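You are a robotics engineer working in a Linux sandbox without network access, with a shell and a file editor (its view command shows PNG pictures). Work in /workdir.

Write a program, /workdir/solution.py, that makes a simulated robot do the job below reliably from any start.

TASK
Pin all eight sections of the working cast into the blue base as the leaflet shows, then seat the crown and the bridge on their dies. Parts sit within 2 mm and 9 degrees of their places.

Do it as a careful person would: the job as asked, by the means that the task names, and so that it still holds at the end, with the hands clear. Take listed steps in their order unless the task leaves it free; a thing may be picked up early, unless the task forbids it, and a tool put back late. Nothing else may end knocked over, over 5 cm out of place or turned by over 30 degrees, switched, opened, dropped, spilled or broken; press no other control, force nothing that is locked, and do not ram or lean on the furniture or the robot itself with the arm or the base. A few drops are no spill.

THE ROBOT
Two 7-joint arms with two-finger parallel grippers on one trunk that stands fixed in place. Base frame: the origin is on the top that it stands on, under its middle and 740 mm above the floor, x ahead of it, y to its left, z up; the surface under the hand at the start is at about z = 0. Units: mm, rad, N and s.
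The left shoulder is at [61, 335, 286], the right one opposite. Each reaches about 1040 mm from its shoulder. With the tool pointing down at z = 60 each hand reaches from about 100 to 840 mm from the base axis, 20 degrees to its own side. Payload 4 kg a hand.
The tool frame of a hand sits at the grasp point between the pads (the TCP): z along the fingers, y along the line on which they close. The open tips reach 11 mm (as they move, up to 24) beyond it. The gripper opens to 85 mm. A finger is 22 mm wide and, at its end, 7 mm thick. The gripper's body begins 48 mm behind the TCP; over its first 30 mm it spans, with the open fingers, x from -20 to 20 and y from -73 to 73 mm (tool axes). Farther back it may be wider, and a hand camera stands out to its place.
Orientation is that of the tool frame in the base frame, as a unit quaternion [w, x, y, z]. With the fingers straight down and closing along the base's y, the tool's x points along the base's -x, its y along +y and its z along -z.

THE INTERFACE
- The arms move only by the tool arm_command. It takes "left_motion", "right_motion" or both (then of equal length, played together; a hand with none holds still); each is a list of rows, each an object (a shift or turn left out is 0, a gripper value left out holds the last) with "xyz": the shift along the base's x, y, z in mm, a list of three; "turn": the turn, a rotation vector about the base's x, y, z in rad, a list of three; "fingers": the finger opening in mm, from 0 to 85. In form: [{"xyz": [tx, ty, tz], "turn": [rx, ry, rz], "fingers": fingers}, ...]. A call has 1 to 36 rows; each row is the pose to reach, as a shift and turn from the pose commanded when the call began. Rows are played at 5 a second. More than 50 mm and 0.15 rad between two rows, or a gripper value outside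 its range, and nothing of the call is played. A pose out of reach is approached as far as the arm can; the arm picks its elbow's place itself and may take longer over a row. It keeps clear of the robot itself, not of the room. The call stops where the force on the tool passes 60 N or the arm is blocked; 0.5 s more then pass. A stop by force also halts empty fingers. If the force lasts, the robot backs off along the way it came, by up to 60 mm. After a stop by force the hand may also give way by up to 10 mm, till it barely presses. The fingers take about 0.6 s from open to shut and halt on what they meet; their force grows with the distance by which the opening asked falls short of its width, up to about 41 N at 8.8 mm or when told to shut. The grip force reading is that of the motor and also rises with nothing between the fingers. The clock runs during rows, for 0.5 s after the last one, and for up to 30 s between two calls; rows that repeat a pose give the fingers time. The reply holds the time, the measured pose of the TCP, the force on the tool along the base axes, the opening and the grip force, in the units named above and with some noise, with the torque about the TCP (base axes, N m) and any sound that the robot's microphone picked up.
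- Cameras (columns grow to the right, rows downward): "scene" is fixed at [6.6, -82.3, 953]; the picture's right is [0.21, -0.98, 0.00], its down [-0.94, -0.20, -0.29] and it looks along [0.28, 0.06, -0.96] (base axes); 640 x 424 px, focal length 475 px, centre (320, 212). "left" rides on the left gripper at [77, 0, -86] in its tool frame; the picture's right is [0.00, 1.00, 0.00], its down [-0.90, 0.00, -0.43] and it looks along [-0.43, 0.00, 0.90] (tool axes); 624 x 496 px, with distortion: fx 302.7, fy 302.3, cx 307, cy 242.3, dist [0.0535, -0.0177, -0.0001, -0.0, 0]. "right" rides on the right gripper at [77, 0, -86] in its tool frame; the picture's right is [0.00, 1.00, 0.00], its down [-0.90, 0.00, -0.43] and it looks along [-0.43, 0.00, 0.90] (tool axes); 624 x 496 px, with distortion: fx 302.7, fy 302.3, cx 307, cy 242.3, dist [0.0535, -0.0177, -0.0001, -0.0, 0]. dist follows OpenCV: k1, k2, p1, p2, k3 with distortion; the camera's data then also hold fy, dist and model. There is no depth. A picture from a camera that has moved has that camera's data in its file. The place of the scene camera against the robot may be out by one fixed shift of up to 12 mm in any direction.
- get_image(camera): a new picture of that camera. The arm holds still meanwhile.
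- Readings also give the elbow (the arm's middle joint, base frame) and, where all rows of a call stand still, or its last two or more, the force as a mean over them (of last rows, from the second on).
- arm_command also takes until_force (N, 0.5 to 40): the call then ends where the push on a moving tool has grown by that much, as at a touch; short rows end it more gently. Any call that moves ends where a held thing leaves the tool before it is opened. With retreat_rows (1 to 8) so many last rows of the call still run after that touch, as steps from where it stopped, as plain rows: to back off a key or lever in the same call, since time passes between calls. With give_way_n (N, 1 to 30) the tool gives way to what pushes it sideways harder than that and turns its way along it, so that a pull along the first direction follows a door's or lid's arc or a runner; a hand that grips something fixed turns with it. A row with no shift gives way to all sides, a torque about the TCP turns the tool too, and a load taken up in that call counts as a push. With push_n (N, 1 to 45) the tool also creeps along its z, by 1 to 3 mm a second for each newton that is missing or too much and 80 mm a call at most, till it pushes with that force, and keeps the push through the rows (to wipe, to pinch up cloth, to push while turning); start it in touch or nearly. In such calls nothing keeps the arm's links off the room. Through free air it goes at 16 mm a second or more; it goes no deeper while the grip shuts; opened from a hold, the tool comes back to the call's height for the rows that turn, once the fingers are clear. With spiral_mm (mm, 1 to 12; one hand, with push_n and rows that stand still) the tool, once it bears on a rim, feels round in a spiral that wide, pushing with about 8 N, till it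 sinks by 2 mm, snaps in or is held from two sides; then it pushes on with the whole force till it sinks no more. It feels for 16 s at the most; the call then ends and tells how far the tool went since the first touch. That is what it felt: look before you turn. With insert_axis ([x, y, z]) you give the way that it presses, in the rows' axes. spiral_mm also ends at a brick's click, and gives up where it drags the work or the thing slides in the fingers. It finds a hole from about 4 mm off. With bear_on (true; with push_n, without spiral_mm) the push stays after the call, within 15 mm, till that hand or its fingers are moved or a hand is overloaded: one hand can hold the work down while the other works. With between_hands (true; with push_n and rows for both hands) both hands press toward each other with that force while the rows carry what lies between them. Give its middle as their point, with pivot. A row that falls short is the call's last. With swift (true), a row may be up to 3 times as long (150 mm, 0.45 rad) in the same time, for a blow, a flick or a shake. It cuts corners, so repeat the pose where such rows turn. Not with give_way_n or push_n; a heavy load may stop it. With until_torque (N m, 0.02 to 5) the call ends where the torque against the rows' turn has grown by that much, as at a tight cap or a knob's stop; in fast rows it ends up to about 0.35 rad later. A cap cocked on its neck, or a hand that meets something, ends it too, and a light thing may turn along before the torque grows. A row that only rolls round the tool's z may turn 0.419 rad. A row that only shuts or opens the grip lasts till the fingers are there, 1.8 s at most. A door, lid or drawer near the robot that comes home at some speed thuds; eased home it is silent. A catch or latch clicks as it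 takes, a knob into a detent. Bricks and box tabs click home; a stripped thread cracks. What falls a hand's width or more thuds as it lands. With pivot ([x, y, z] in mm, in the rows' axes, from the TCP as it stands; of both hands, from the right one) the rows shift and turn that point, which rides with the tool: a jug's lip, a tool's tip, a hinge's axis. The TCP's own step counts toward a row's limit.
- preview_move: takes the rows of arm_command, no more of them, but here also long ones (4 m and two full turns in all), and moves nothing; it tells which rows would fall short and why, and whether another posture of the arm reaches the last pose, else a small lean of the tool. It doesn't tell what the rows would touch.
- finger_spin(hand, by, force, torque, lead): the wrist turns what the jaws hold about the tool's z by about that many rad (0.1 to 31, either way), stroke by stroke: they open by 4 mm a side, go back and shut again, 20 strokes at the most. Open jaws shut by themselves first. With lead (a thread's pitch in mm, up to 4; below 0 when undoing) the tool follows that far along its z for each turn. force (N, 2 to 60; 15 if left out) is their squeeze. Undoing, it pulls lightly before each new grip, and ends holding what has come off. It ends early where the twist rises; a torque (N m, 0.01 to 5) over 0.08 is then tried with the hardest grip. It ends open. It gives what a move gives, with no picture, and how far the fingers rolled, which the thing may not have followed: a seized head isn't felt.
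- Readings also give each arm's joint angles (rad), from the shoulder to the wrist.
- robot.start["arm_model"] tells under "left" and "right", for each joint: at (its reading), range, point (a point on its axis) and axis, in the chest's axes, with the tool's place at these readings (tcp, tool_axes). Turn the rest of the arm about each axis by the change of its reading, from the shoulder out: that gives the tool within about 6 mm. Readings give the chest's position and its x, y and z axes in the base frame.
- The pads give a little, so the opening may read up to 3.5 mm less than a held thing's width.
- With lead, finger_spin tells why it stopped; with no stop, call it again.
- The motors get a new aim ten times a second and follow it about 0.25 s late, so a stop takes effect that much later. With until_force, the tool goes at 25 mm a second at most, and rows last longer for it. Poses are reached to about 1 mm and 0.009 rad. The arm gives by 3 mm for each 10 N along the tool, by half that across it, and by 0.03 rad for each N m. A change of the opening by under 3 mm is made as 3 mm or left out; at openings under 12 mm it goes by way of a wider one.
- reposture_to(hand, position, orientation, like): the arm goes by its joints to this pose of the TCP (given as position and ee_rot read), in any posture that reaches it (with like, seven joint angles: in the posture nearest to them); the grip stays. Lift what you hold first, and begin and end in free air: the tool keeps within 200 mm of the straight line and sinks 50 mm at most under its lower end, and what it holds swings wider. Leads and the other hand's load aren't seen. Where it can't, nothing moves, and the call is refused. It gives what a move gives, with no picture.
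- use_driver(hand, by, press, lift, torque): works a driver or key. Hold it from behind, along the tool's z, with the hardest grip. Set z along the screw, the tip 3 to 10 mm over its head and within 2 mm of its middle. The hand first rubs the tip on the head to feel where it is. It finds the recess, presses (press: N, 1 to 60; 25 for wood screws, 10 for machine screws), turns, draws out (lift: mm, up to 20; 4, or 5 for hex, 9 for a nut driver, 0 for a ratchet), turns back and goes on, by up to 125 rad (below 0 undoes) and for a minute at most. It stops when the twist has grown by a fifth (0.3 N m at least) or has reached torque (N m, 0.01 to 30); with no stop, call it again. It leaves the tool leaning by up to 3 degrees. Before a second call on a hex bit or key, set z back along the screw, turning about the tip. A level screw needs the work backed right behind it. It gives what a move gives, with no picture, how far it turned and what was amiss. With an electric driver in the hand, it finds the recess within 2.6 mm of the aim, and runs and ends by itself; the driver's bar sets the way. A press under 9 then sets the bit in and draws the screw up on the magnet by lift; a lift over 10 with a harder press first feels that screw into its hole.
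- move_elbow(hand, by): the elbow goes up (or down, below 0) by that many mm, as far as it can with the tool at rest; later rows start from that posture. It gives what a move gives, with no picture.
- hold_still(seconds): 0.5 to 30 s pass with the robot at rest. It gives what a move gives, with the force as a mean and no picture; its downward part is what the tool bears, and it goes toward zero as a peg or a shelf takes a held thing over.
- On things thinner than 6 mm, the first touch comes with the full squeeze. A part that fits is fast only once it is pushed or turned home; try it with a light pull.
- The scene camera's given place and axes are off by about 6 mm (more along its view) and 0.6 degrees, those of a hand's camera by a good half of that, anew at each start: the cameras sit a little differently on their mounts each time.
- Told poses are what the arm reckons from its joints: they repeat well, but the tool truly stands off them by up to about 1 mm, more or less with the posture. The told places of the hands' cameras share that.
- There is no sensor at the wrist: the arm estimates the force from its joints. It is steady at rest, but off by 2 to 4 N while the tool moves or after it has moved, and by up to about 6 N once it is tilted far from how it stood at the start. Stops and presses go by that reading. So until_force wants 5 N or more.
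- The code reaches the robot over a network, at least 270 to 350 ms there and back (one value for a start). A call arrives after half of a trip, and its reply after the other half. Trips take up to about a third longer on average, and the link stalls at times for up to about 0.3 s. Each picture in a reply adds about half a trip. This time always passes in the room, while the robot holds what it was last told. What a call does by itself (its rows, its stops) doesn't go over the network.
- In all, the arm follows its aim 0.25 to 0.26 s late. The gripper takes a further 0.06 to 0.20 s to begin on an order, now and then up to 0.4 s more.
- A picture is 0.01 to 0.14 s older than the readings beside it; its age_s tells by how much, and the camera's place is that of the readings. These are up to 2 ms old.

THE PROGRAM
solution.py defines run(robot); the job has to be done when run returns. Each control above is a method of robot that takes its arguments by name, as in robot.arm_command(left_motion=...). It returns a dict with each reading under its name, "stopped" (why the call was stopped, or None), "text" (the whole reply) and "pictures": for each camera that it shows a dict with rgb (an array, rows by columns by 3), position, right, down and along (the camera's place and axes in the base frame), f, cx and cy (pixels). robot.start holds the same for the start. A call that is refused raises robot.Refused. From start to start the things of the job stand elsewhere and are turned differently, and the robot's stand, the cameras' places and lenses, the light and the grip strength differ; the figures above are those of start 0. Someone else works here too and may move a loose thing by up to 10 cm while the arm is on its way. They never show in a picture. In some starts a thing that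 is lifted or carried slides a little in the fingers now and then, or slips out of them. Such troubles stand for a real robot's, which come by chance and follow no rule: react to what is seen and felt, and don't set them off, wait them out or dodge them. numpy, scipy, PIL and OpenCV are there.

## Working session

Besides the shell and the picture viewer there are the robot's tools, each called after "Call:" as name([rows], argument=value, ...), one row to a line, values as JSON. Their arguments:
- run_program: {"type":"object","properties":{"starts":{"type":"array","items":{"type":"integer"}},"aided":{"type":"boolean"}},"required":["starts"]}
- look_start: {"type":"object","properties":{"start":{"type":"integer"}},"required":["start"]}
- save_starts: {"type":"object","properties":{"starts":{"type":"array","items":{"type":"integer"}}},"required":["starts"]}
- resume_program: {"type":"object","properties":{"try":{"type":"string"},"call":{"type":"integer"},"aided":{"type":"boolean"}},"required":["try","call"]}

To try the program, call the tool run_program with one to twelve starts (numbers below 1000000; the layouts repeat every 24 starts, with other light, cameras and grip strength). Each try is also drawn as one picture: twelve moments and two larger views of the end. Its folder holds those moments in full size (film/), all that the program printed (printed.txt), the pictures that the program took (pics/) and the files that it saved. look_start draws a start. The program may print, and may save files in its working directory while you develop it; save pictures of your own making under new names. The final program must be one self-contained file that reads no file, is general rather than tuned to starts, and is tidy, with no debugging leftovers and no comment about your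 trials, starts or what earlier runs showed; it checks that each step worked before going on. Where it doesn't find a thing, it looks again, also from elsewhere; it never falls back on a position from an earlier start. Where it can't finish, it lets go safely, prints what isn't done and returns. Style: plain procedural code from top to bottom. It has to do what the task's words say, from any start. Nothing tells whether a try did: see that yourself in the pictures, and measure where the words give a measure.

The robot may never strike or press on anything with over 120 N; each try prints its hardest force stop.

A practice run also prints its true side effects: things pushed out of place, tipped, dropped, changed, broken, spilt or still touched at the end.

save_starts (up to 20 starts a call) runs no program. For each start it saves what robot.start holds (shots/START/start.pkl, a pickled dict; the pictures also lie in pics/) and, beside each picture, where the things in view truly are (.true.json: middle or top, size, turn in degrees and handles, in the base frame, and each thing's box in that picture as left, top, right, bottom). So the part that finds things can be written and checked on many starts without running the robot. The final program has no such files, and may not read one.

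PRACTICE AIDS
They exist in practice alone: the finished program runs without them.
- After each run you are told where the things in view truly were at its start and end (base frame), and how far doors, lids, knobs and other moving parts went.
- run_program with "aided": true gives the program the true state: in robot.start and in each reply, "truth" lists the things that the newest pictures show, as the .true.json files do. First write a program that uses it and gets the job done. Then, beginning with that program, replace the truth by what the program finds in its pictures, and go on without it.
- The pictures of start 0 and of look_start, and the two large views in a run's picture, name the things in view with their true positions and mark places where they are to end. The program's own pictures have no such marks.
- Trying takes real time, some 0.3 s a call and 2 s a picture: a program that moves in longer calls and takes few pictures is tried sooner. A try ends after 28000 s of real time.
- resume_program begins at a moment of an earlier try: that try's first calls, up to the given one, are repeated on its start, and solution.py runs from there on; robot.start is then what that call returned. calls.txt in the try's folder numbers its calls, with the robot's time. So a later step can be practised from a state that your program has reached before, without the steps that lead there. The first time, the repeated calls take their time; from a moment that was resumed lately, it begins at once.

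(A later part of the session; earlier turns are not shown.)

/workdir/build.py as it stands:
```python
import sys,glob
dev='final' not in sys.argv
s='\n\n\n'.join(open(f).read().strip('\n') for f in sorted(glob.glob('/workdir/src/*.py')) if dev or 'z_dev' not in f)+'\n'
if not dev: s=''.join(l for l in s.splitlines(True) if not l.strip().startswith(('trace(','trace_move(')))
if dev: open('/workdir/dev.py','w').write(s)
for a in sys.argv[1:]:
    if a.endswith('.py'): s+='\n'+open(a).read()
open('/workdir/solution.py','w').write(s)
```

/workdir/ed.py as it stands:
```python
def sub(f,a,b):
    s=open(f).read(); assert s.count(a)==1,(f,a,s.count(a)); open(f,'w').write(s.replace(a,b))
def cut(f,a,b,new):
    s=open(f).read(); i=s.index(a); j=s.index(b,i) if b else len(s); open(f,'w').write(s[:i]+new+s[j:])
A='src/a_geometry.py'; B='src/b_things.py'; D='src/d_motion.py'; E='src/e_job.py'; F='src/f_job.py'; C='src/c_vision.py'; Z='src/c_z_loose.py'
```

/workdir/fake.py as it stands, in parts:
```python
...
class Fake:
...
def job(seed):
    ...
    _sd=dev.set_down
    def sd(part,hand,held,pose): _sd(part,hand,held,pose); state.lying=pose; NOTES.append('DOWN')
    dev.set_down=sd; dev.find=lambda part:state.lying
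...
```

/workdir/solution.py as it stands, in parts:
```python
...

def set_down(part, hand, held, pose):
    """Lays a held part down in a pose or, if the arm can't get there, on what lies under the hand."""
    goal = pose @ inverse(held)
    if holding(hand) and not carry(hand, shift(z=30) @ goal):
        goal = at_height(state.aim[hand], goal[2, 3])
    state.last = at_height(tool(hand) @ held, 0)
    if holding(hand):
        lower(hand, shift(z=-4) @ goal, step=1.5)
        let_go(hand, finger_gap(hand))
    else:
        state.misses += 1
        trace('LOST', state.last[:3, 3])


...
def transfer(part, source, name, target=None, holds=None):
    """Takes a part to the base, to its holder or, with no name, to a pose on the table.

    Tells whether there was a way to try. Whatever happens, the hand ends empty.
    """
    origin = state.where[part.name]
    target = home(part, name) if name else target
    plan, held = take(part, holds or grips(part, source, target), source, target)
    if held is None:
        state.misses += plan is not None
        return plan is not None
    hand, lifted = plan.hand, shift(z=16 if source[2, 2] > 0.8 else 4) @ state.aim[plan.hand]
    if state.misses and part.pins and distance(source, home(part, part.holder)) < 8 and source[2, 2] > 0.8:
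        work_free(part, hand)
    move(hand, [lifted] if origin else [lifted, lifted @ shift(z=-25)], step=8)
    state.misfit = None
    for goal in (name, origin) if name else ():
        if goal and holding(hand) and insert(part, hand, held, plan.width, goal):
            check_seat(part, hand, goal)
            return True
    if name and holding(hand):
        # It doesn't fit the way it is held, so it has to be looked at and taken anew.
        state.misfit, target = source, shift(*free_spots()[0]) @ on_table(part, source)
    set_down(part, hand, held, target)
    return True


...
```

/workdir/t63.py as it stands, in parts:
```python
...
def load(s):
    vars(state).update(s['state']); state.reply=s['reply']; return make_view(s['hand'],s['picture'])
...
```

```bash
cd /workdir; export OMP_NUM_THREADS=1; python build.py final; python -m py_compile solution.py && echo compiled; wc solution.py; grep -n "trace\|pickle\|open(\|truth\|TODO\|start [0-9]\|run 0" solution.py; awk 'length>120' solution.py; python - <<'EOF'
import ast,re,builtins
s=open('/workdir/solution.py').read(); t=ast.parse(s)
names=[n.name for n in t.body if isinstance(n,ast.FunctionDef)]+[x.id for n in t.body if isinstance(n,ast.Assign) for tt in n.targets for x in ast.walk(tt) if isinstance(x,ast.Name)]
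used=[n.id for n in ast.walk(t) if isinstance(n,ast.Name) and isinstance(n.ctx,ast.Load)]
print('unused',[n for n in names if n not in used])
stored={n.id for n in ast.walk(t) if isinstance(n,ast.Name) and isinstance(n.ctx,ast.Store)}|{a.arg for n in ast.walk(t) if isinstance(n,ast.arguments) for a in n.args+n.kwonlyargs+[x for x in (n.vararg,n.kwarg) if x]}|{n.name for n in ast.walk(t) if isinstance(n,(ast.FunctionDef,ast.ExceptHandler))}|{(a.asname or a.name) for n in ast.walk(t) if isinstance(n,(ast.Import,ast.ImportFrom)) for a in n.names}
print('undefined',set(used)-stored-set(dir(builtins)))
for f in ast.walk(t):
    if isinstance(f,ast.FunctionDef):
        st={n.id for n in ast.walk(f) if isinstance(n,ast.Name) and isinstance(n.ctx,ast.Store)}|{a.arg for a in f.args.args}
        ld={n.id for n in ast.walk(f) if isinstance(n,ast.Name) and isinstance(n.ctx,ast.Load)}
        if st-ld-{'_'}: print(f.name,st-ld)
print('triple blank',len(re.findall(r'\n\n\n\n',s)))
EOF
grep -n "#" solution.py | cut -c1-170
```

```text
compiled
 1838 11832 88834 solution.py
556:        now, traced = pose @ nudge(change * doubt), []
562:                traced.append((view, points, normals, pixels + normals * offsets[:, None], clear))
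563:        if not traced:
565:        weights = np.concatenate([clear for *_, clear in traced])
570:                                   for view, points, normals, found, _ in traced])
unused []
undefined set()
set_down {'part'}
triple blank 0
20:# ---------------------------------------------------------------- poses
83:# ---------------------------------------------------------------- shapes
84:# A body is a convex solid, given by its corners.
116:# ---------------------------------------------------------------- the things
117:# The base's frame lies on its top, midway between the red and the green dot, with the
118:# front teeth toward -y. A holder's frame lies on the table under its middle. A part's
119:# frame lies level with the underside of the blocks, midway between its pins, with x along
120:# the arch and the cheek side toward -y. Teeth count from the front, those at -x below zero.
130:# For each tooth: x and y of its middle, the length of arch that it takes up, half its length
131:# and thickness, its height, the shares of length and thickness left at its top, and its lean.
140:# Half widths and heights of a block's cross-section, and half the width of a saw cut.
225:# In the order of the leaflet's steps: large sections, small sections, restorations.
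238:# The darkest points of the pin holes, as they show from above.
266:# A fence, in the base's frame, that keeps the hands from whatever stands at the back of the table.
270:# state.place holds the poses of the base, the holders and the leaflet. state.where tells for each
271:# part whether it is on the base or on its holder; it is None for a part that is held or lies loose.
323:# ---------------------------------------------------------------- pictures
402:# ---------------------------------------------------------------- finding things roughly
403:# A pattern is a list of layers. A layer names a shade and a height, and holds points
404:# of the thing's own frame with weights: above zero where the shade should show.
498:# ---------------------------------------------------------------- measuring things
584:    # The dots are told by their hue, which shadows leave alone; the holes by their darkness.
629:    doubt = (2, 2, 1.5 * (1.001 - view.tool[2, 2] ** 2), 1e-5, 1e-5, 0.02)  # a slanting view mixes up height and place
674:        # It mirrors the black holder and loses its outline there, so its colour has to tell.
708:# ---------------------------------------------------------------- finding a part that lies loose
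784:    # Besides the place, the width of the blurred fringe round the part is unknown.
853:# ---------------------------------------------------------------- the arms
858:HOVER = 44  # a held part is looked at this far above its seat
859:LOW = 92  # at this height a hand and its load clear a holder
860:CARRY = 136  # at this height a hand and its load clear the cast
861:HIGH = 380  # above everything on the table
863:# Balls (x, y, z, radius) in the tool's frame: those that cover the hand behind its fingertips,
864:# and the fuller ones that the robot keeps clear of itself.
1016:    # Small misses are the joints' play and average out; large ones mean that the aim has changed.
1111:# ---------------------------------------------------------------- the survey
1188:# ---------------------------------------------------------------- choosing a grip
1190:PLAY = 8  # the fingers open by this much more than a part's width
1200:    # The soft pads slide a little way past what they only brush; the fingers' backs slope outward.
1294:# ---------------------------------------------------------------- moving one part
1331:        # It is nearly square, and the fingers tell its two widths apart better than pictures do.
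1418:    # Pushed into its holder the wrong way round, a pin would wedge and take the holder along; so it drops in.
1539:        # It doesn't fit the way it is held, so it has to be looked at and taken anew.
1545:# ---------------------------------------------------------------- when a part is hard to reach, or has fallen
1547:HARD = 4.3  # a plan that costs more needs a steeply slanting hand or passes close by something
1548:HAUL = 43  # a holder is slid this far, once at the most
1590:        # On a single pin the holder may swivel, which takes its middle farther.
1622:                # The crown looks alike after each quarter turn; the least turn since it was last known is likeliest.
1693:            # A cap that is laid on its side is apt to roll over.
1756:# ---------------------------------------------------------------- the job
1767:        # A part that lies on its side and has to go between others is first stood up in its holder.
1768:        # The rest go there only if they must, as a pin that is in the wrong way round may jam in it.
```

```bash
cd /workdir; export OMP_NUM_THREADS=1; python - <<'EOF'
from ed import *
sub(F,"def set_down(part, hand, held, pose):","def set_down(hand, held, pose):")
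sub(F,"set_down(part, hand, held, target)","set_down(hand, held, target)")
sub('fake.py',"def sd(part,hand,held,pose): _sd(part,hand,held,pose)","def sd(hand,held,pose): _sd(hand,held,pose)")
EOF
grep -n "set_down" src/*.py; python build.py; python build.py final; python -m py_compile solution.py && cp solution.py old/final_v1.py; md5sum solution.py; tail -25 solution.py
```

```text
src/f_job.py:183:def set_down(hand, held, pose):
src/f_job.py:257:    set_down(hand, held, target)
7f239636aeaa0acbb46bfb0f9d706b89  solution.py

def clear_hands():
    """Sets down whatever is still held, on what lies under it, and takes both hands away."""
    if state.loaded:
        lower(state.busy, at_height(state.aim[state.busy], 25))
        let_go(state.busy, finger_gap(state.busy))
    for hand in HANDS:
        park(hand)


def run(robot):
    begin(robot)
    if not survey():
        print('Not done: the base, the holders and the leaflet were not all found.')
        return
    try:
        prepare()
        fit_all([part for part in PARTS if part.kind != 'cap'])
        pinned = {tooth for part in parts_on('base') for tooth in part.teeth}
        fit_all([part for part in PARTS if part.kind == 'cap' and pinned.issuperset(part.teeth)])
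    except robot.Refused as why:
        print('Stopped, as the robot refused a move:', why)
    clear_hands()
    missing = [part.name for part in PARTS if state.where[part.name] != 'base']
    print('Not seated: ' + ', '.join(missing) if missing else 'All sections, the crown and the bridge are seated.')
```

Call:
run_program(starts=[113,114,115,116,117,118,119,120,121,122,123,124])

```text
start 113: the program ran to its end; ended at 735 s after 365 calls; force stops 0; side effects: none; picture: runs/038_start113/film.png
truly, at the start (base frame, mm): incisor section middle [106.0, 49.0, 26.0], turned -92.0 degrees; three-tooth section middle [142.0, -295.0, 26.0], turned -101.0 degrees; two-molar section middle [193.0, -282.0, 24.0], turned -101.0 degrees; die hardener bottle middle [562.0, -440.0, 55.0], turned -96.0 degrees; dowel pins box middle [542.0, -570.0, 25.0], turned -87.0 degrees; leaflet middle [465.0, -47.0, 133.0], turned -105.0 degrees; die holder middle [176.0, -249.0, 17.0], turned -101.0 degrees
truly, at the end (base frame, mm): green-tipped die middle [251.0, -130.0, 67.0], turned -10.0 degrees; incisor section middle [221.0, -104.0, 70.0], turned -82.0 degrees; single molar section middle [263.0, -69.0, 68.0], turned -177.0 degrees; blue-tipped die middle [234.0, -124.0, 67.0], turned -28.0 degrees; metal crown middle [251.0, -70.0, 82.0], turned -170.0 degrees; zirconia bridge middle [244.0, -127.0, 82.0], turned -20.0 degrees; toothless section middle [242.0, -128.0, 64.0], turned -18.0 degrees; three-tooth section middle [234.0, -76.0, 70.0], turned -150.0 degrees; red-tipped die middle [251.0, -70.0, 67.0], turned -170.0 degrees; two-molar section middle [269.0, -132.0, 68.0], turned -2.0 degrees
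All sections, the crown and the bridge are seated.

start 114: the program ran to its end; ended at 855 s after 410 calls; force stops 0; side effects: none; picture: runs/038_start114/film.png
truly, at the start (base frame, mm): green-tipped die middle [235.0, 474.0, 23.0], turned -76.0 degrees; incisor section middle [245.0, 423.0, 26.0], turned -76.0 degrees; single molar section middle [261.0, 373.0, 24.0], turned -76.0 degrees; metal crown middle [302.0, 406.0, 32.0], turned -76.0 degrees; zirconia bridge middle [220.0, 112.0, 32.0], turned -120.0 degrees; three-tooth section middle [168.0, 23.0, 26.0], turned -120.0 degrees; red-tipped die middle [251.0, 70.0, 23.0], turned -120.0 degrees; two-molar section middle [220.0, 18.0, 24.0], turned -120.0 degrees; leaflet middle [477.0, 187.0, 133.0], turned -81.0 degrees; die holder middle [215.0, 56.0, 17.0], turned -120.0 degrees; die holder middle [271.0, 430.0, 17.0], turned -76.0 degrees; die hardener bottle middle [562.0, -140.0, 55.0], turned -96.0 degrees; dowel pins box middle [542.0, -270.0, 25.0], turned -87.0 degrees
truly, at the end (base frame, mm): green-tipped die middle [251.0, 170.0, 67.0], turned -10.0 degrees; incisor section middle [222.0, 196.0, 70.0], turned -83.0 degrees; single molar section middle [263.0, 231.0, 68.0], turned -177.0 degrees; blue-tipped die middle [234.0, 176.0, 67.0], turned -28.0 degrees; metal crown middle [251.0, 230.0, 82.0], turned -171.0 degrees; zirconia bridge middle [244.0, 173.0, 82.0], turned -20.0 degrees; toothless section middle [242.0, 172.0, 64.0], turned -19.0 degrees; three-tooth section middle [234.0, 223.0, 70.0], turned -150.0 degrees; red-tipped die middle [251.0, 230.0, 67.0], turned -170.0 degrees; two-molar section middle [269.0, 168.0, 68.0], turned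 -4.0 degrees; die holder middle [272.0, 473.0, 17.0], turned -77.0 degrees
All sections, the crown and the bridge are seated.

start 115: the program ran to its end; ended at 799 s after 389 calls; force stops 0; side effects: none; picture: runs/038_start115/film.png
truly, at the start (base frame, mm): green-tipped die middle [186.0, 64.0, 23.0], turned -129.0 degrees; incisor section middle [151.0, 25.0, 26.0], turned -129.0 degrees; single molar section middle [121.0, -17.0, 24.0], turned -129.0 degrees; blue-tipped die middle [209.0, 17.0, 23.0], turned -129.0 degrees; metal crown middle [172.0, -30.0, 32.0], turned -129.0 degrees; zirconia bridge middle [134.0, -173.0, 32.0], turned -60.0 degrees; toothless section middle [159.0, -217.0, 20.0], turned -60.0 degrees; three-tooth section middle [185.0, -262.0, 26.0], turned -60.0 degrees; red-tipped die middle [185.0, -167.0, 23.0], turned -60.0 degrees; two-molar section middle [215.0, -219.0, 24.0], turned -60.0 degrees; die hardener bottle middle [562.0, -440.0, 55.0], turned -96.0 degrees; dowel pins box middle [542.0, -570.0, 25.0], turned -87.0 degrees; leaflet middle [491.0, 9.0, 133.0], turned -93.0 degrees
truly, at the end (base frame, mm): green-tipped die middle [252.0, -130.0, 67.0], turned -10.0 degrees; incisor section middle [222.0, -104.0, 70.0], turned -83.0 degrees; single molar section middle [263.0, -69.0, 68.0], turned -177.0 degrees; blue-tipped die middle [234.0, -124.0, 67.0], turned -27.0 degrees; metal crown middle [252.0, -70.0, 82.0], turned -170.0 degrees; zirconia bridge middle [244.0, -127.0, 82.0], turned -20.0 degrees; toothless section middle [242.0, -128.0, 64.0], turned -17.0 degrees; three-tooth section middle [234.0, -77.0, 70.0], turned -150.0 degrees; red-tipped die middle [252.0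, -70.0, 67.0], turned -170.0 degrees; two-molar section middle [269.0, -131.0, 68.0], turned -4.0 degrees
All sections, the crown and the bridge are seated.

start 116: the program ran to its end; ended at 748 s after 367 calls; force stops 0; side effects: none; picture: runs/038_start116/film.png
truly, at the start (base frame, mm): green-tipped die middle [239.0, 416.0, 23.0], turned -73.0 degrees; incisor section middle [252.0, 366.0, 26.0], turned -73.0 degrees; single molar section middle [269.0, 317.0, 24.0], turned -73.0 degrees; blue-tipped die middle [292.0, 409.0, 23.0], turned -73.0 degrees; metal crown middle [309.0, 352.0, 32.0], turned -73.0 degrees; zirconia bridge middle [148.0, 65.0, 32.0], turned -94.0 degrees; three-tooth section middle [140.0, -38.0, 26.0], turned -94.0 degrees; red-tipped die middle [194.0, 41.0, 23.0], turned -94.0 degrees; two-molar section middle [190.0, -19.0, 24.0], turned -94.0 degrees; leaflet middle [484.0, 153.0, 133.0], turned -85.0 degrees; die hardener bottle middle [562.0, -140.0, 55.0], turned -96.0 degrees; die holder middle [168.0, 13.0, 17.0], turned -94.0 degrees; die holder middle [277.0, 373.0, 17.0], turned -73.0 degrees; dowel pins box middle [542.0, -270.0, 25.0], turned -87.0 degrees
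truly, at the end (base frame, mm): green-tipped die middle [251.0, 170.0, 67.0], turned -10.0 degrees; incisor section middle [222.0, 196.0, 70.0], turned -82.0 degrees; single molar section middle [263.0, 231.0, 68.0], turned -176.0 degrees; blue-tipped die middle [234.0, 176.0, 67.0], turned -29.0 degrees; metal crown middle [252.0, 230.0, 82.0], turned -170.0 degrees; zirconia bridge middle [243.0, 173.0, 82.0], turned -20.0 degrees; toothless section middle [242.0, 172.0, 64.0], turned -17.0 degrees; three-tooth section middle [234.0, 224.0, 70.0], turned -150.0 degrees; red-tipped die middle [251.0, 230.0, 67.0], turned -170.0 degrees; two-molar section middle [269.0, 168.0, 68.0], turned -3.0 degrees
All sections, the crown and the bridge are seated.

start 117: the program ran to its end; ended at 814 s after 391 calls; force stops 0; side effects: none; picture: runs/038_start117/film.png
truly, at the start (base frame, mm): green-tipped die middle [113.0, 45.0, 23.0], turned -97.0 degrees; incisor section middle [104.0, -7.0, 26.0], turned -97.0 degrees; single molar section middle [100.0, -59.0, 24.0], turned -97.0 degrees; zirconia bridge middle [282.0, -308.0, 32.0], turned -115.0 degrees; toothless section middle [260.0, -355.0, 20.0], turned -115.0 degrees; three-tooth section middle [238.0, -402.0, 26.0], turned -115.0 degrees; red-tipped die middle [316.0, -348.0, 23.0], turned -115.0 degrees; two-molar section middle [291.0, -402.0, 24.0], turned -115.0 degrees; leaflet middle [468.0, -200.0, 133.0], turned -90.0 degrees; die hardener bottle middle [562.0, -540.0, 55.0], turned -96.0 degrees; dowel pins box middle [542.0, -670.0, 25.0], turned -87.0 degrees; die holder middle [282.0, -365.0, 17.0], turned -115.0 degrees
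truly, at the end (base frame, mm): green-tipped die middle [252.0, -230.0, 67.0], turned -10.0 degrees; incisor section middle [221.0, -204.0, 70.0], turned -82.0 degrees; single molar section middle [263.0, -169.0, 68.0], turned -176.0 degrees; blue-tipped die middle [234.0, -224.0, 67.0], turned -29.0 degrees; metal crown middle [251.0, -170.0, 82.0], turned -170.0 degrees; zirconia bridge middle [244.0, -227.0, 82.0], turned -20.0 degrees; toothless section middle [242.0, -228.0, 64.0], turned -19.0 degrees; three-tooth section middle [234.0, -177.0, 70.0], turned -150.0 degrees; red-tipped die middle [251.0, -170.0, 67.0], turned -170.0 degrees; two-molar section middle [269.0, -231.0, 68.0], turned -3.0 degrees; dowel pins box middle [542.0, -670.0, 25.0], turned -87.0 degrees
All sections, the crown and the bridge are seated.

start 118: the program ran to its end; ended at 1011 s after 473 calls; force stops 0; side effects: none; picture: runs/038_start118/film.png
truly, at the start (base frame, mm): green-tipped die middle [301.0, 449.0, 23.0], turned -121.0 degrees; incisor section middle [272.0, 405.0, 26.0], turned -121.0 degrees; single molar section middle [248.0, 359.0, 24.0], turned -121.0 degrees; blue-tipped die middle [331.0, 405.0, 23.0], turned -121.0 degrees; metal crown middle [300.0, 354.0, 32.0], turned -121.0 degrees; zirconia bridge middle [125.0, 99.0, 32.0], turned -90.0 degrees; three-tooth section middle [124.0, -4.0, 26.0], turned -90.0 degrees; red-tipped die middle [173.0, 78.0, 23.0], turned -90.0 degrees; two-molar section middle [172.0, 18.0, 24.0], turned -90.0 degrees; leaflet middle [510.0, 144.0, 133.0], turned -89.0 degrees; die holder middle [295.0, 392.0, 17.0], turned -121.0 degrees; die holder middle [149.0, 48.0, 17.0], turned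 -90.0 degrees; die hardener bottle middle [562.0, -140.0, 55.0], turned -96.0 degrees
truly, at the end (base frame, mm): green-tipped die middle [251.0, 170.0, 67.0], turned -10.0 degrees; incisor section middle [222.0, 196.0, 70.0], turned -82.0 degrees; single molar section middle [263.0, 231.0, 68.0], turned -177.0 degrees; blue-tipped die middle [234.0, 176.0, 67.0], turned -29.0 degrees; metal crown middle [252.0, 230.0, 82.0], turned -171.0 degrees; zirconia bridge middle [244.0, 173.0, 82.0], turned -20.0 degrees; toothless section middle [242.0, 172.0, 64.0], turned -19.0 degrees; three-tooth section middle [234.0, 223.0, 70.0], turned -150.0 degrees; red-tipped die middle [252.0, 230.0, 67.0], turned -170.0 degrees; two-molar section middle [269.0, 168.0, 68.0], turned -4.0 degrees
All sections, the crown and the bridge are seated.

start 119: the program ran to its end; ended at 917 s after 400 calls; force stops 0; side effects: none; picture: runs/038_start119/film.png
truly, at the start (base frame, mm): green-tipped die middle [18.0, -121.0, 23.0], turned -37.0 degrees; incisor section middle [58.0, -155.0, 26.0], turned -37.0 degrees; single molar section middle [101.0, -184.0, 24.0], turned -37.0 degrees; blue-tipped die middle [64.0, -96.0, 23.0], turned -37.0 degrees; metal crown middle [112.0, -132.0, 32.0], turned -37.0 degrees; zirconia bridge middle [353.0, -320.0, 32.0], turned -53.0 degrees; toothless section middle [384.0, -361.0, 20.0], turned -53.0 degrees; three-tooth section middle [416.0, -403.0, 26.0], turned -53.0 degrees; red-tipped die middle [404.0, -308.0, 23.0], turned -53.0 degrees; two-molar section middle [440.0, -356.0, 24.0], turned -53.0 degrees; leaflet middle [381.0, 7.0, 133.0], turned -37.0 degrees; die hardener bottle middle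 [708.0, -197.0, 55.0], turned -51.0 degrees; die holder middle [403.0, -346.0, 17.0], turned -53.0 degrees
truly, at the end (base frame, mm): green-tipped die middle [270.0, -197.0, 67.0], turned 35.0 degrees; incisor section middle [230.0, -200.0, 70.0], turned -37.0 degrees; single molar section middle [235.0, -146.0, 68.0], turned -131.0 degrees; blue-tipped die middle [253.0, -205.0, 67.0], turned 17.0 degrees; metal crown middle [228.0, -155.0, 82.0], turned -125.0 degrees; zirconia bridge middle [262.0, -201.0, 82.0], turned 25.0 degrees; toothless section middle [261.0, -202.0, 64.0], turned 27.0 degrees; three-tooth section middle [219.0, -172.0, 70.0], turned -105.0 degrees; red-tipped die middle [227.0, -155.0, 67.0], turned -125.0 degrees; two-molar section middle [283.0, -186.0, 68.0], turned 42.0 degrees
All sections, the crown and the bridge are seated.

start 120: the program ran to its end; ended at 823 s after 381 calls; force stops 0; side effects: none; picture: runs/038_start120/film.png
truly, at the start (base frame, mm): green-tipped die middle [195.0, 184.0, 23.0], turned -97.0 degrees; incisor section middle [186.0, 132.0, 26.0], turned -97.0 degrees; single molar section middle [183.0, 80.0, 24.0], turned -97.0 degrees; zirconia bridge middle [246.0, -199.0, 32.0], turned -80.0 degrees; toothless section middle [254.0, -249.0, 20.0], turned -80.0 degrees; three-tooth section middle [263.0, -300.0, 26.0], turned -80.0 degrees; red-tipped die middle [296.0, -211.0, 23.0], turned -80.0 degrees; two-molar section middle [306.0, -270.0, 24.0], turned -80.0 degrees; leaflet middle [489.0, -43.0, 133.0], turned -87.0 degrees; die hardener bottle middle [562.0, -440.0, 55.0], turned -96.0 degrees; die holder middle [278.0, -245.0, 17.0], turned -80.0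 degrees; dowel pins box middle [542.0, -570.0, 25.0], turned -87.0 degrees; die holder middle [213.0, 129.0, 17.0], turned -97.0 degrees
truly, at the end (base frame, mm): green-tipped die middle [251.0, -130.0, 67.0], turned -10.0 degrees; incisor section middle [222.0, -104.0, 70.0], turned -83.0 degrees; single molar section middle [263.0, -69.0, 68.0], turned -177.0 degrees; blue-tipped die middle [234.0, -124.0, 67.0], turned -29.0 degrees; metal crown middle [252.0, -70.0, 82.0], turned -171.0 degrees; zirconia bridge middle [244.0, -127.0, 82.0], turned -20.0 degrees; toothless section middle [242.0, -128.0, 64.0], turned -18.0 degrees; three-tooth section middle [234.0, -76.0, 70.0], turned -150.0 degrees; red-tipped die middle [252.0, -70.0, 67.0], turned -170.0 degrees; two-molar section middle [269.0, -132.0, 68.0], turned -4.0 degrees
All sections, the crown and the bridge are seated.

start 121: the program ran to its end; ended at 890 s after 444 calls; force stops 0; side effects: none; picture: runs/038_start121/film.png
truly, at the start (base frame, mm): green-tipped die middle [185.0, 392.0, 23.0], turned -54.0 degrees; incisor section middle [213.0, 348.0, 26.0], turned -54.0 degrees; single molar section middle [246.0, 308.0, 24.0], turned -54.0 degrees; metal crown middle [272.0, 354.0, 32.0], turned -54.0 degrees; zirconia bridge middle [105.0, 54.0, 32.0], turned -96.0 degrees; toothless section middle [99.0, 3.0, 20.0], turned -96.0 degrees; three-tooth section middle [94.0, -49.0, 26.0], turned -96.0 degrees; red-tipped die middle [150.0, 28.0, 23.0], turned -96.0 degrees; two-molar section middle [144.0, -32.0, 24.0], turned -96.0 degrees; leaflet middle [495.0, 172.0, 133.0], turned -94.0 degrees; die hardener bottle middle [562.0, -140.0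, 55.0], turned -96.0 degrees; die holder middle [123.0, 1.0, 17.0], turned -96.0 degrees; die holder middle [235.0, 365.0, 17.0], turned -54.0 degrees; dowel pins box middle [542.0, -270.0, 25.0], turned -87.0 degrees
truly, at the end (base frame, mm): green-tipped die middle [251.0, 170.0, 67.0], turned -10.0 degrees; incisor section middle [221.0, 196.0, 70.0], turned -82.0 degrees; single molar section middle [263.0, 231.0, 68.0], turned -177.0 degrees; blue-tipped die middle [234.0, 176.0, 67.0], turned -28.0 degrees; metal crown middle [252.0, 230.0, 82.0], turned -170.0 degrees; zirconia bridge middle [244.0, 173.0, 82.0], turned -20.0 degrees; three-tooth section middle [234.0, 224.0, 70.0], turned -150.0 degrees; red-tipped die middle [252.0, 230.0, 67.0], turned -170.0 degrees; two-molar section middle [269.0, 169.0, 68.0], turned -4.0 degrees
All sections, the crown and the bridge are seated.

start 122: the program ran to its end; ended at 787 s after 378 calls; force stops 0; side effects: none; picture: runs/038_start122/film.png
truly, at the start (base frame, mm): green-tipped die middle [140.0, -73.0, 23.0], turned -115.0 degrees; incisor section middle [115.0, -119.0, 26.0], turned -115.0 degrees; single molar section middle [95.0, -167.0, 24.0], turned -115.0 degrees; blue-tipped die middle [174.0, -114.0, 23.0], turned -115.0 degrees; metal crown middle [148.0, -168.0, 32.0], turned -115.0 degrees; zirconia bridge middle [194.0, -345.0, 32.0], turned -91.0 degrees; red-tipped die middle [241.0, -367.0, 23.0], turned -91.0 degrees; two-molar section middle [240.0, -427.0, 24.0], turned -91.0 degrees; leaflet middle [435.0, -204.0, 133.0], turned -80.0 degrees; die hardener bottle middle [562.0, -540.0, 55.0], turned -96.0 degrees; dowel pins box middle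 [542.0, -670.0, 25.0], turned -87.0 degrees; die holder middle [217.0, -396.0, 17.0], turned -91.0 degrees
truly, at the end (base frame, mm): green-tipped die middle [251.0, -230.0, 67.0], turned -10.0 degrees; incisor section middle [221.0, -204.0, 70.0], turned -82.0 degrees; single molar section middle [263.0, -169.0, 68.0], turned -177.0 degrees; blue-tipped die middle [234.0, -224.0, 67.0], turned -28.0 degrees; metal crown middle [251.0, -170.0, 82.0], turned -171.0 degrees; zirconia bridge middle [244.0, -228.0, 82.0], turned -20.0 degrees; toothless section middle [242.0, -228.0, 64.0], turned -19.0 degrees; three-tooth section middle [234.0, -177.0, 70.0], turned -149.0 degrees; red-tipped die middle [251.0, -170.0, 67.0], turned -170.0 degrees; two-molar section middle [269.0, -232.0, 68.0], turned -3.0 degrees; dowel pins box middle [542.0, -670.0, 25.0], turned -87.0 degrees
All sections, the crown and the bridge are seated.

start 123: the program ran to its end; ended at 783 s after 385 calls; force stops 0; side effects: none; picture: runs/038_start123/film.png
truly, at the start (base frame, mm): green-tipped die middle [190.0, 129.0, 23.0], turned -119.0 degrees; incisor section middle [163.0, 84.0, 26.0], turned -119.0 degrees; single molar section middle [140.0, 38.0, 24.0], turned -119.0 degrees; blue-tipped die middle [222.0, 87.0, 23.0], turned -119.0 degrees; metal crown middle [193.0, 34.0, 32.0], turned -119.0 degrees; zirconia bridge middle [156.0, -306.0, 32.0], turned -95.0 degrees; toothless section middle [151.0, -357.0, 20.0], turned -95.0 degrees; three-tooth section middle [145.0, -409.0, 26.0], turned -95.0 degrees; red-tipped die middle [201.0, -332.0, 23.0], turned -95.0 degrees; two-molar section middle [195.0, -391.0, 24.0], turned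 -95.0 degrees; die hardener bottle middle [512.0, -490.0, 55.0], turned -96.0 degrees; dowel pins box middle [492.0, -620.0, 25.0], turned -87.0 degrees; leaflet middle [393.0, -213.0, 133.0], turned -91.0 degrees; die holder middle [175.0, -359.0, 17.0], turned -95.0 degrees
truly, at the end (base frame, mm): green-tipped die middle [202.0, -180.0, 67.0], turned -10.0 degrees; incisor section middle [171.0, -154.0, 70.0], turned -82.0 degrees; single molar section middle [213.0, -119.0, 68.0], turned -176.0 degrees; blue-tipped die middle [184.0, -174.0, 67.0], turned -29.0 degrees; metal crown middle [202.0, -121.0, 82.0], turned -170.0 degrees; zirconia bridge middle [194.0, -177.0, 82.0], turned -20.0 degrees; toothless section middle [192.0, -178.0, 64.0], turned -19.0 degrees; three-tooth section middle [184.0, -127.0, 70.0], turned -150.0 degrees; red-tipped die middle [202.0, -120.0, 67.0], turned -170.0 degrees; two-molar section middle [219.0, -182.0, 68.0], turned -3.0 degrees; dowel pins box middle [492.0, -620.0, 25.0], turned -87.0 degrees; die hardener bottle middle [512.0, -490.0, 55.0], turned -96.0 degrees
All sections, the crown and the bridge are seated.

start 124: the program ran to its end; ended at 895 s after 397 calls; force stops 0; side effects: none; picture: runs/038_start124/film.png
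truly, at the start (base frame, mm): green-tipped die middle [37.0, -123.0, 23.0], turned -41.0 degrees; incisor section middle [75.0, -160.0, 26.0], turned -41.0 degrees; single molar section middle [116.0, -192.0, 24.0], turned -41.0 degrees; blue-tipped die middle [85.0, -102.0, 23.0], turned -41.0 degrees; metal crown middle [131.0, -141.0, 32.0], turned -41.0 degrees; zirconia bridge middle [280.0, -409.0, 32.0], turned -10.0 degrees; toothless section middle [330.0, -418.0, 20.0], turned -10.0 degrees; three-tooth section middle [382.0, -427.0, 26.0], turned -10.0 degrees; red-tipped die middle [309.0, -365.0, 23.0], turned -10.0 degrees; two-molar section middle [368.0, -376.0, 24.0], turned -10.0 degrees; leaflet middle [383.0, -87.0, 133.0], turned -58.0 degrees; die hardener bottle middle [708.0, -197.0, 55.0], turned -51.0 degrees; die holder middle [335.0, -394.0, 17.0], turned -10.0 degrees
truly, at the end (base frame, mm): green-tipped die middle [270.0, -197.0, 67.0], turned 35.0 degrees; incisor section middle [230.0, -200.0, 70.0], turned -37.0 degrees; single molar section middle [235.0, -145.0, 68.0], turned -132.0 degrees; blue-tipped die middle [253.0, -205.0, 67.0], turned 16.0 degrees; metal crown middle [227.0, -155.0, 82.0], turned -126.0 degrees; zirconia bridge middle [263.0, -200.0, 82.0], turned 24.0 degrees; toothless section middle [261.0, -202.0, 64.0], turned 27.0 degrees; three-tooth section middle [220.0, -171.0, 70.0], turned -105.0 degrees; red-tipped die middle [227.0, -155.0, 67.0], turned -125.0 degrees; two-molar section middle [283.0, -186.0, 68.0], turned 41.0 degrees
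All sections, the crown and the bridge are seated.
```

View /workdir/runs/038_start121/film.png

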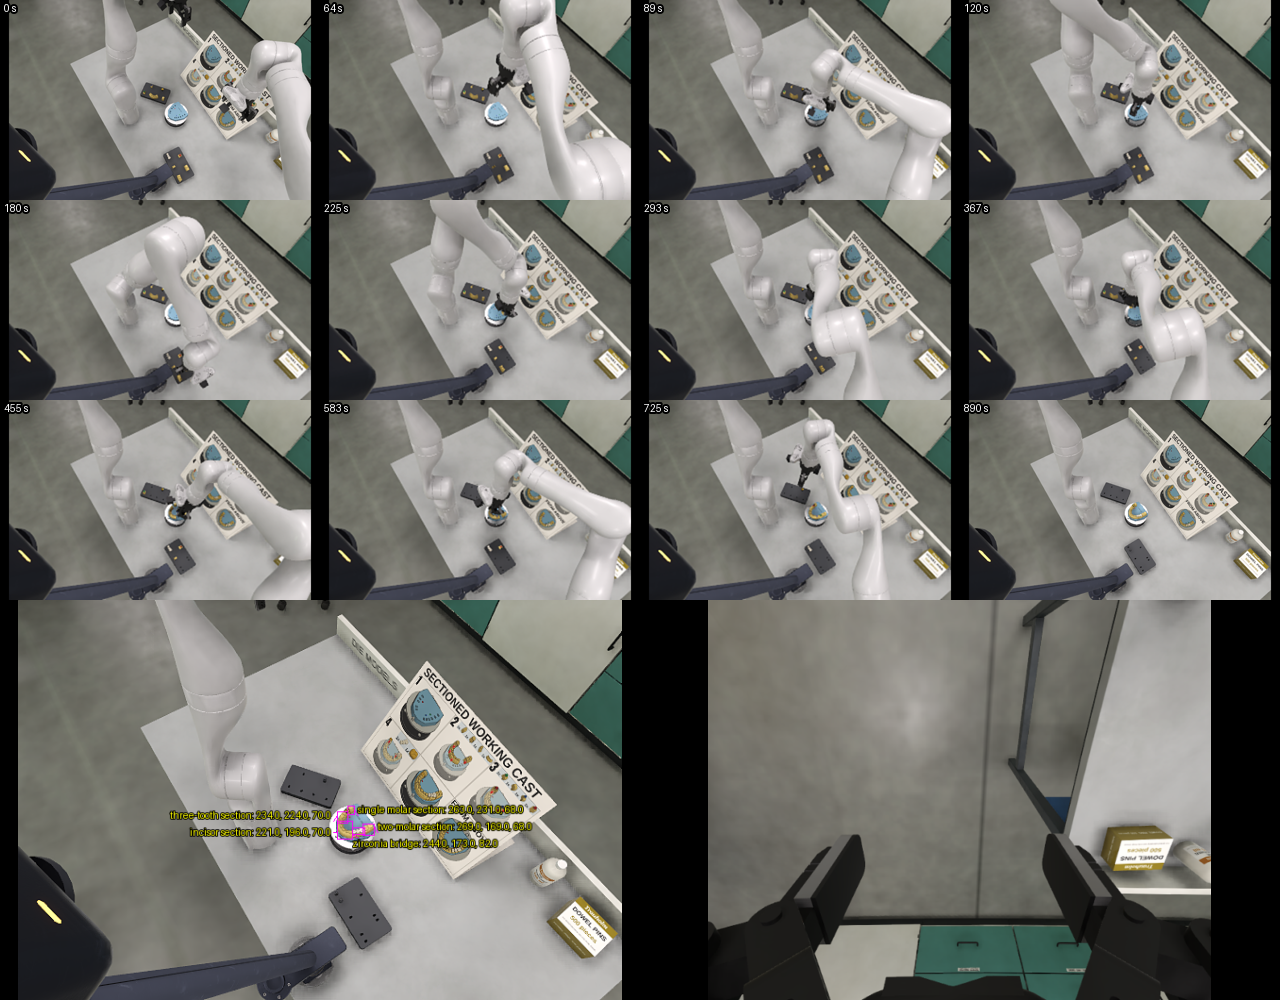

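```bash
cd /workdir; ls runs/038_start121 runs/038_start121/film; ls runs/038_start121/pics | tail -8; head -5 runs/038_start118/calls.txt | cut -c1-300; sed -n 60,75p runs/038_start118/calls.txt | cut -c1-300
```

```text
runs/038_start121:
calls.txt
film
film.png
pics
printed.txt
solution.py

runs/038_start121/film:
00_0s.png
01_64s.png
02_89s.png
03_120s.png
04_180s.png
05_225s.png
06_293s.png
07_367s.png
08_455s.png
09_583s.png
10_725s.png
11_890s.png
467_right.json
467_right.png
476_right.json
476_right.png
481_right.json
481_right.png
486_right.json
486_right.png
1 1.1 s arm_command
2 3.8 s reposture_to
3 4.8 s arm_command
4 5.2 s get_image
5 7.1 s arm_command
60 175.8 s arm_command
61 176.1 s get_image
62 178.1 s arm_command
63 179.3 s arm_command
64 182.6 s arm_command
65 183.0 s get_image
66 184.9 s arm_command
67 187.1 s arm_command
68 188.4 s arm_command
69 189.9 s arm_command
70 193.1 s arm_command
71 194.8 s arm_command
72 196.0 s arm_command
73 197.7 s arm_command
74 199.2 s arm_command
75 199.5 s get_image
```

```bash
cd /workdir; cat > m38.py <<'EOF'
import glob,json,numpy as np,cv2,sys
from PIL import Image
def crop(f,pt,half=75,z=4):
    j=json.load(open(f[:-4]+'.json')); im=np.array(Image.open(f).convert('RGB'))
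    d=np.array(pt)-j['position']; c=np.array([d@np.array(j[k]) for k in('right','down','along')]); u=c[:2]/c[2]*j['f']+(j['cx'],j['cy'])
    return cv2.resize(cv2.getRectSubPix(im,(2*half,2*half),tuple(map(float,u))),None,fx=z,fy=z,interpolation=cv2.INTER_CUBIC)
F=sorted(glob.glob('runs/038_start121/pics/*.png'))[-4:]
T=[crop(f,(243,180,72),60,5) for f in F]
Image.fromarray(np.vstack([np.hstack(T[:2]),np.hstack(T[2:])])).save('v/end121.png')
EOF
python m38.py; for s in 113 114 115 116 117 118 119 120 121 122 123 124; do echo $s $(grep -c get_image runs/038_start$s/calls.txt) $(grep -ci "thud\|heard" runs/038_start$s/calls.txt); done
```

```text
113 73 0
114 79 0
115 76 0
116 70 0
117 76 0
118 89 0
119 73 0
120 73 0
121 85 0
122 73 0
123 73 0
124 73 0
```

View /workdir/v/end121.png

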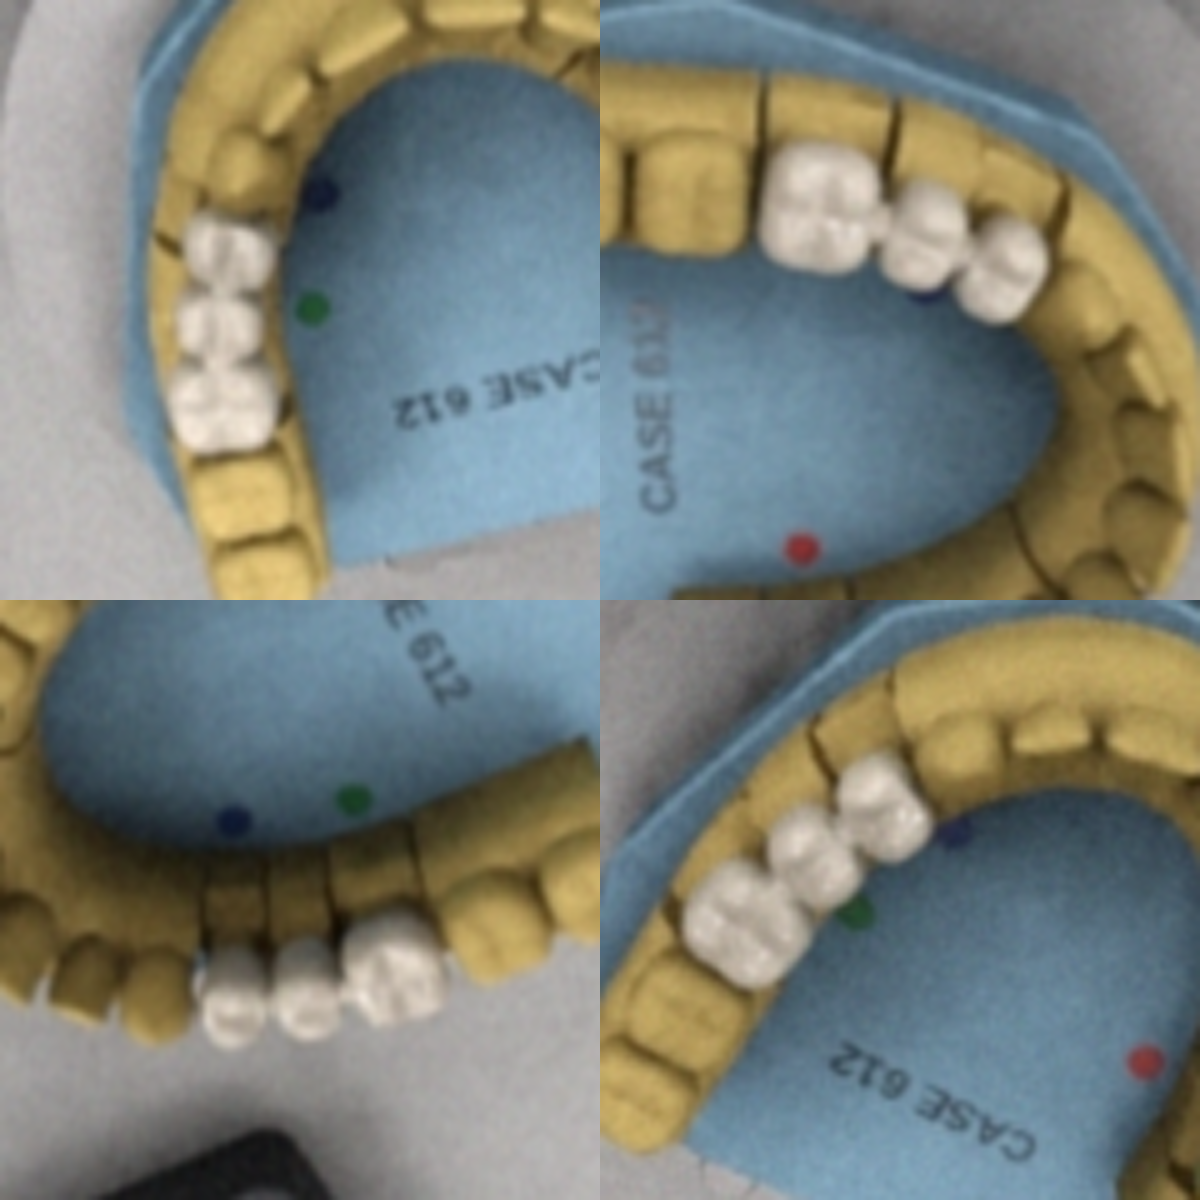

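```bash
cd /workdir; cat > m39.py <<'EOF'
import glob,json,numpy as np,cv2,sys
from PIL import Image
s=sys.argv[1]; F=sorted(f for f in glob.glob(f'runs/038_start{s}/pics/*.png') if 'scene' not in f and '/000_' not in f)[12:]
T=[]
for f in F:
    im=np.array(Image.open(f).convert('RGB'))[70:330,177:437]; im=cv2.resize(im,(150,150),interpolation=cv2.INTER_AREA)
    cv2.putText(im,f.split('/')[-1][:5],(2,12),0,.45,(255,0,0),1); T.append(im)
while len(T)%11: T.append(T[0]*0)
Image.fromarray(np.vstack([np.hstack(T[i:i+11]) for i in range(0,len(T),11)])).save(f'v/sheet{s}.png')
EOF
for s in 114 118 121; do python m39.py $s; done
```

```text
(no output)
```

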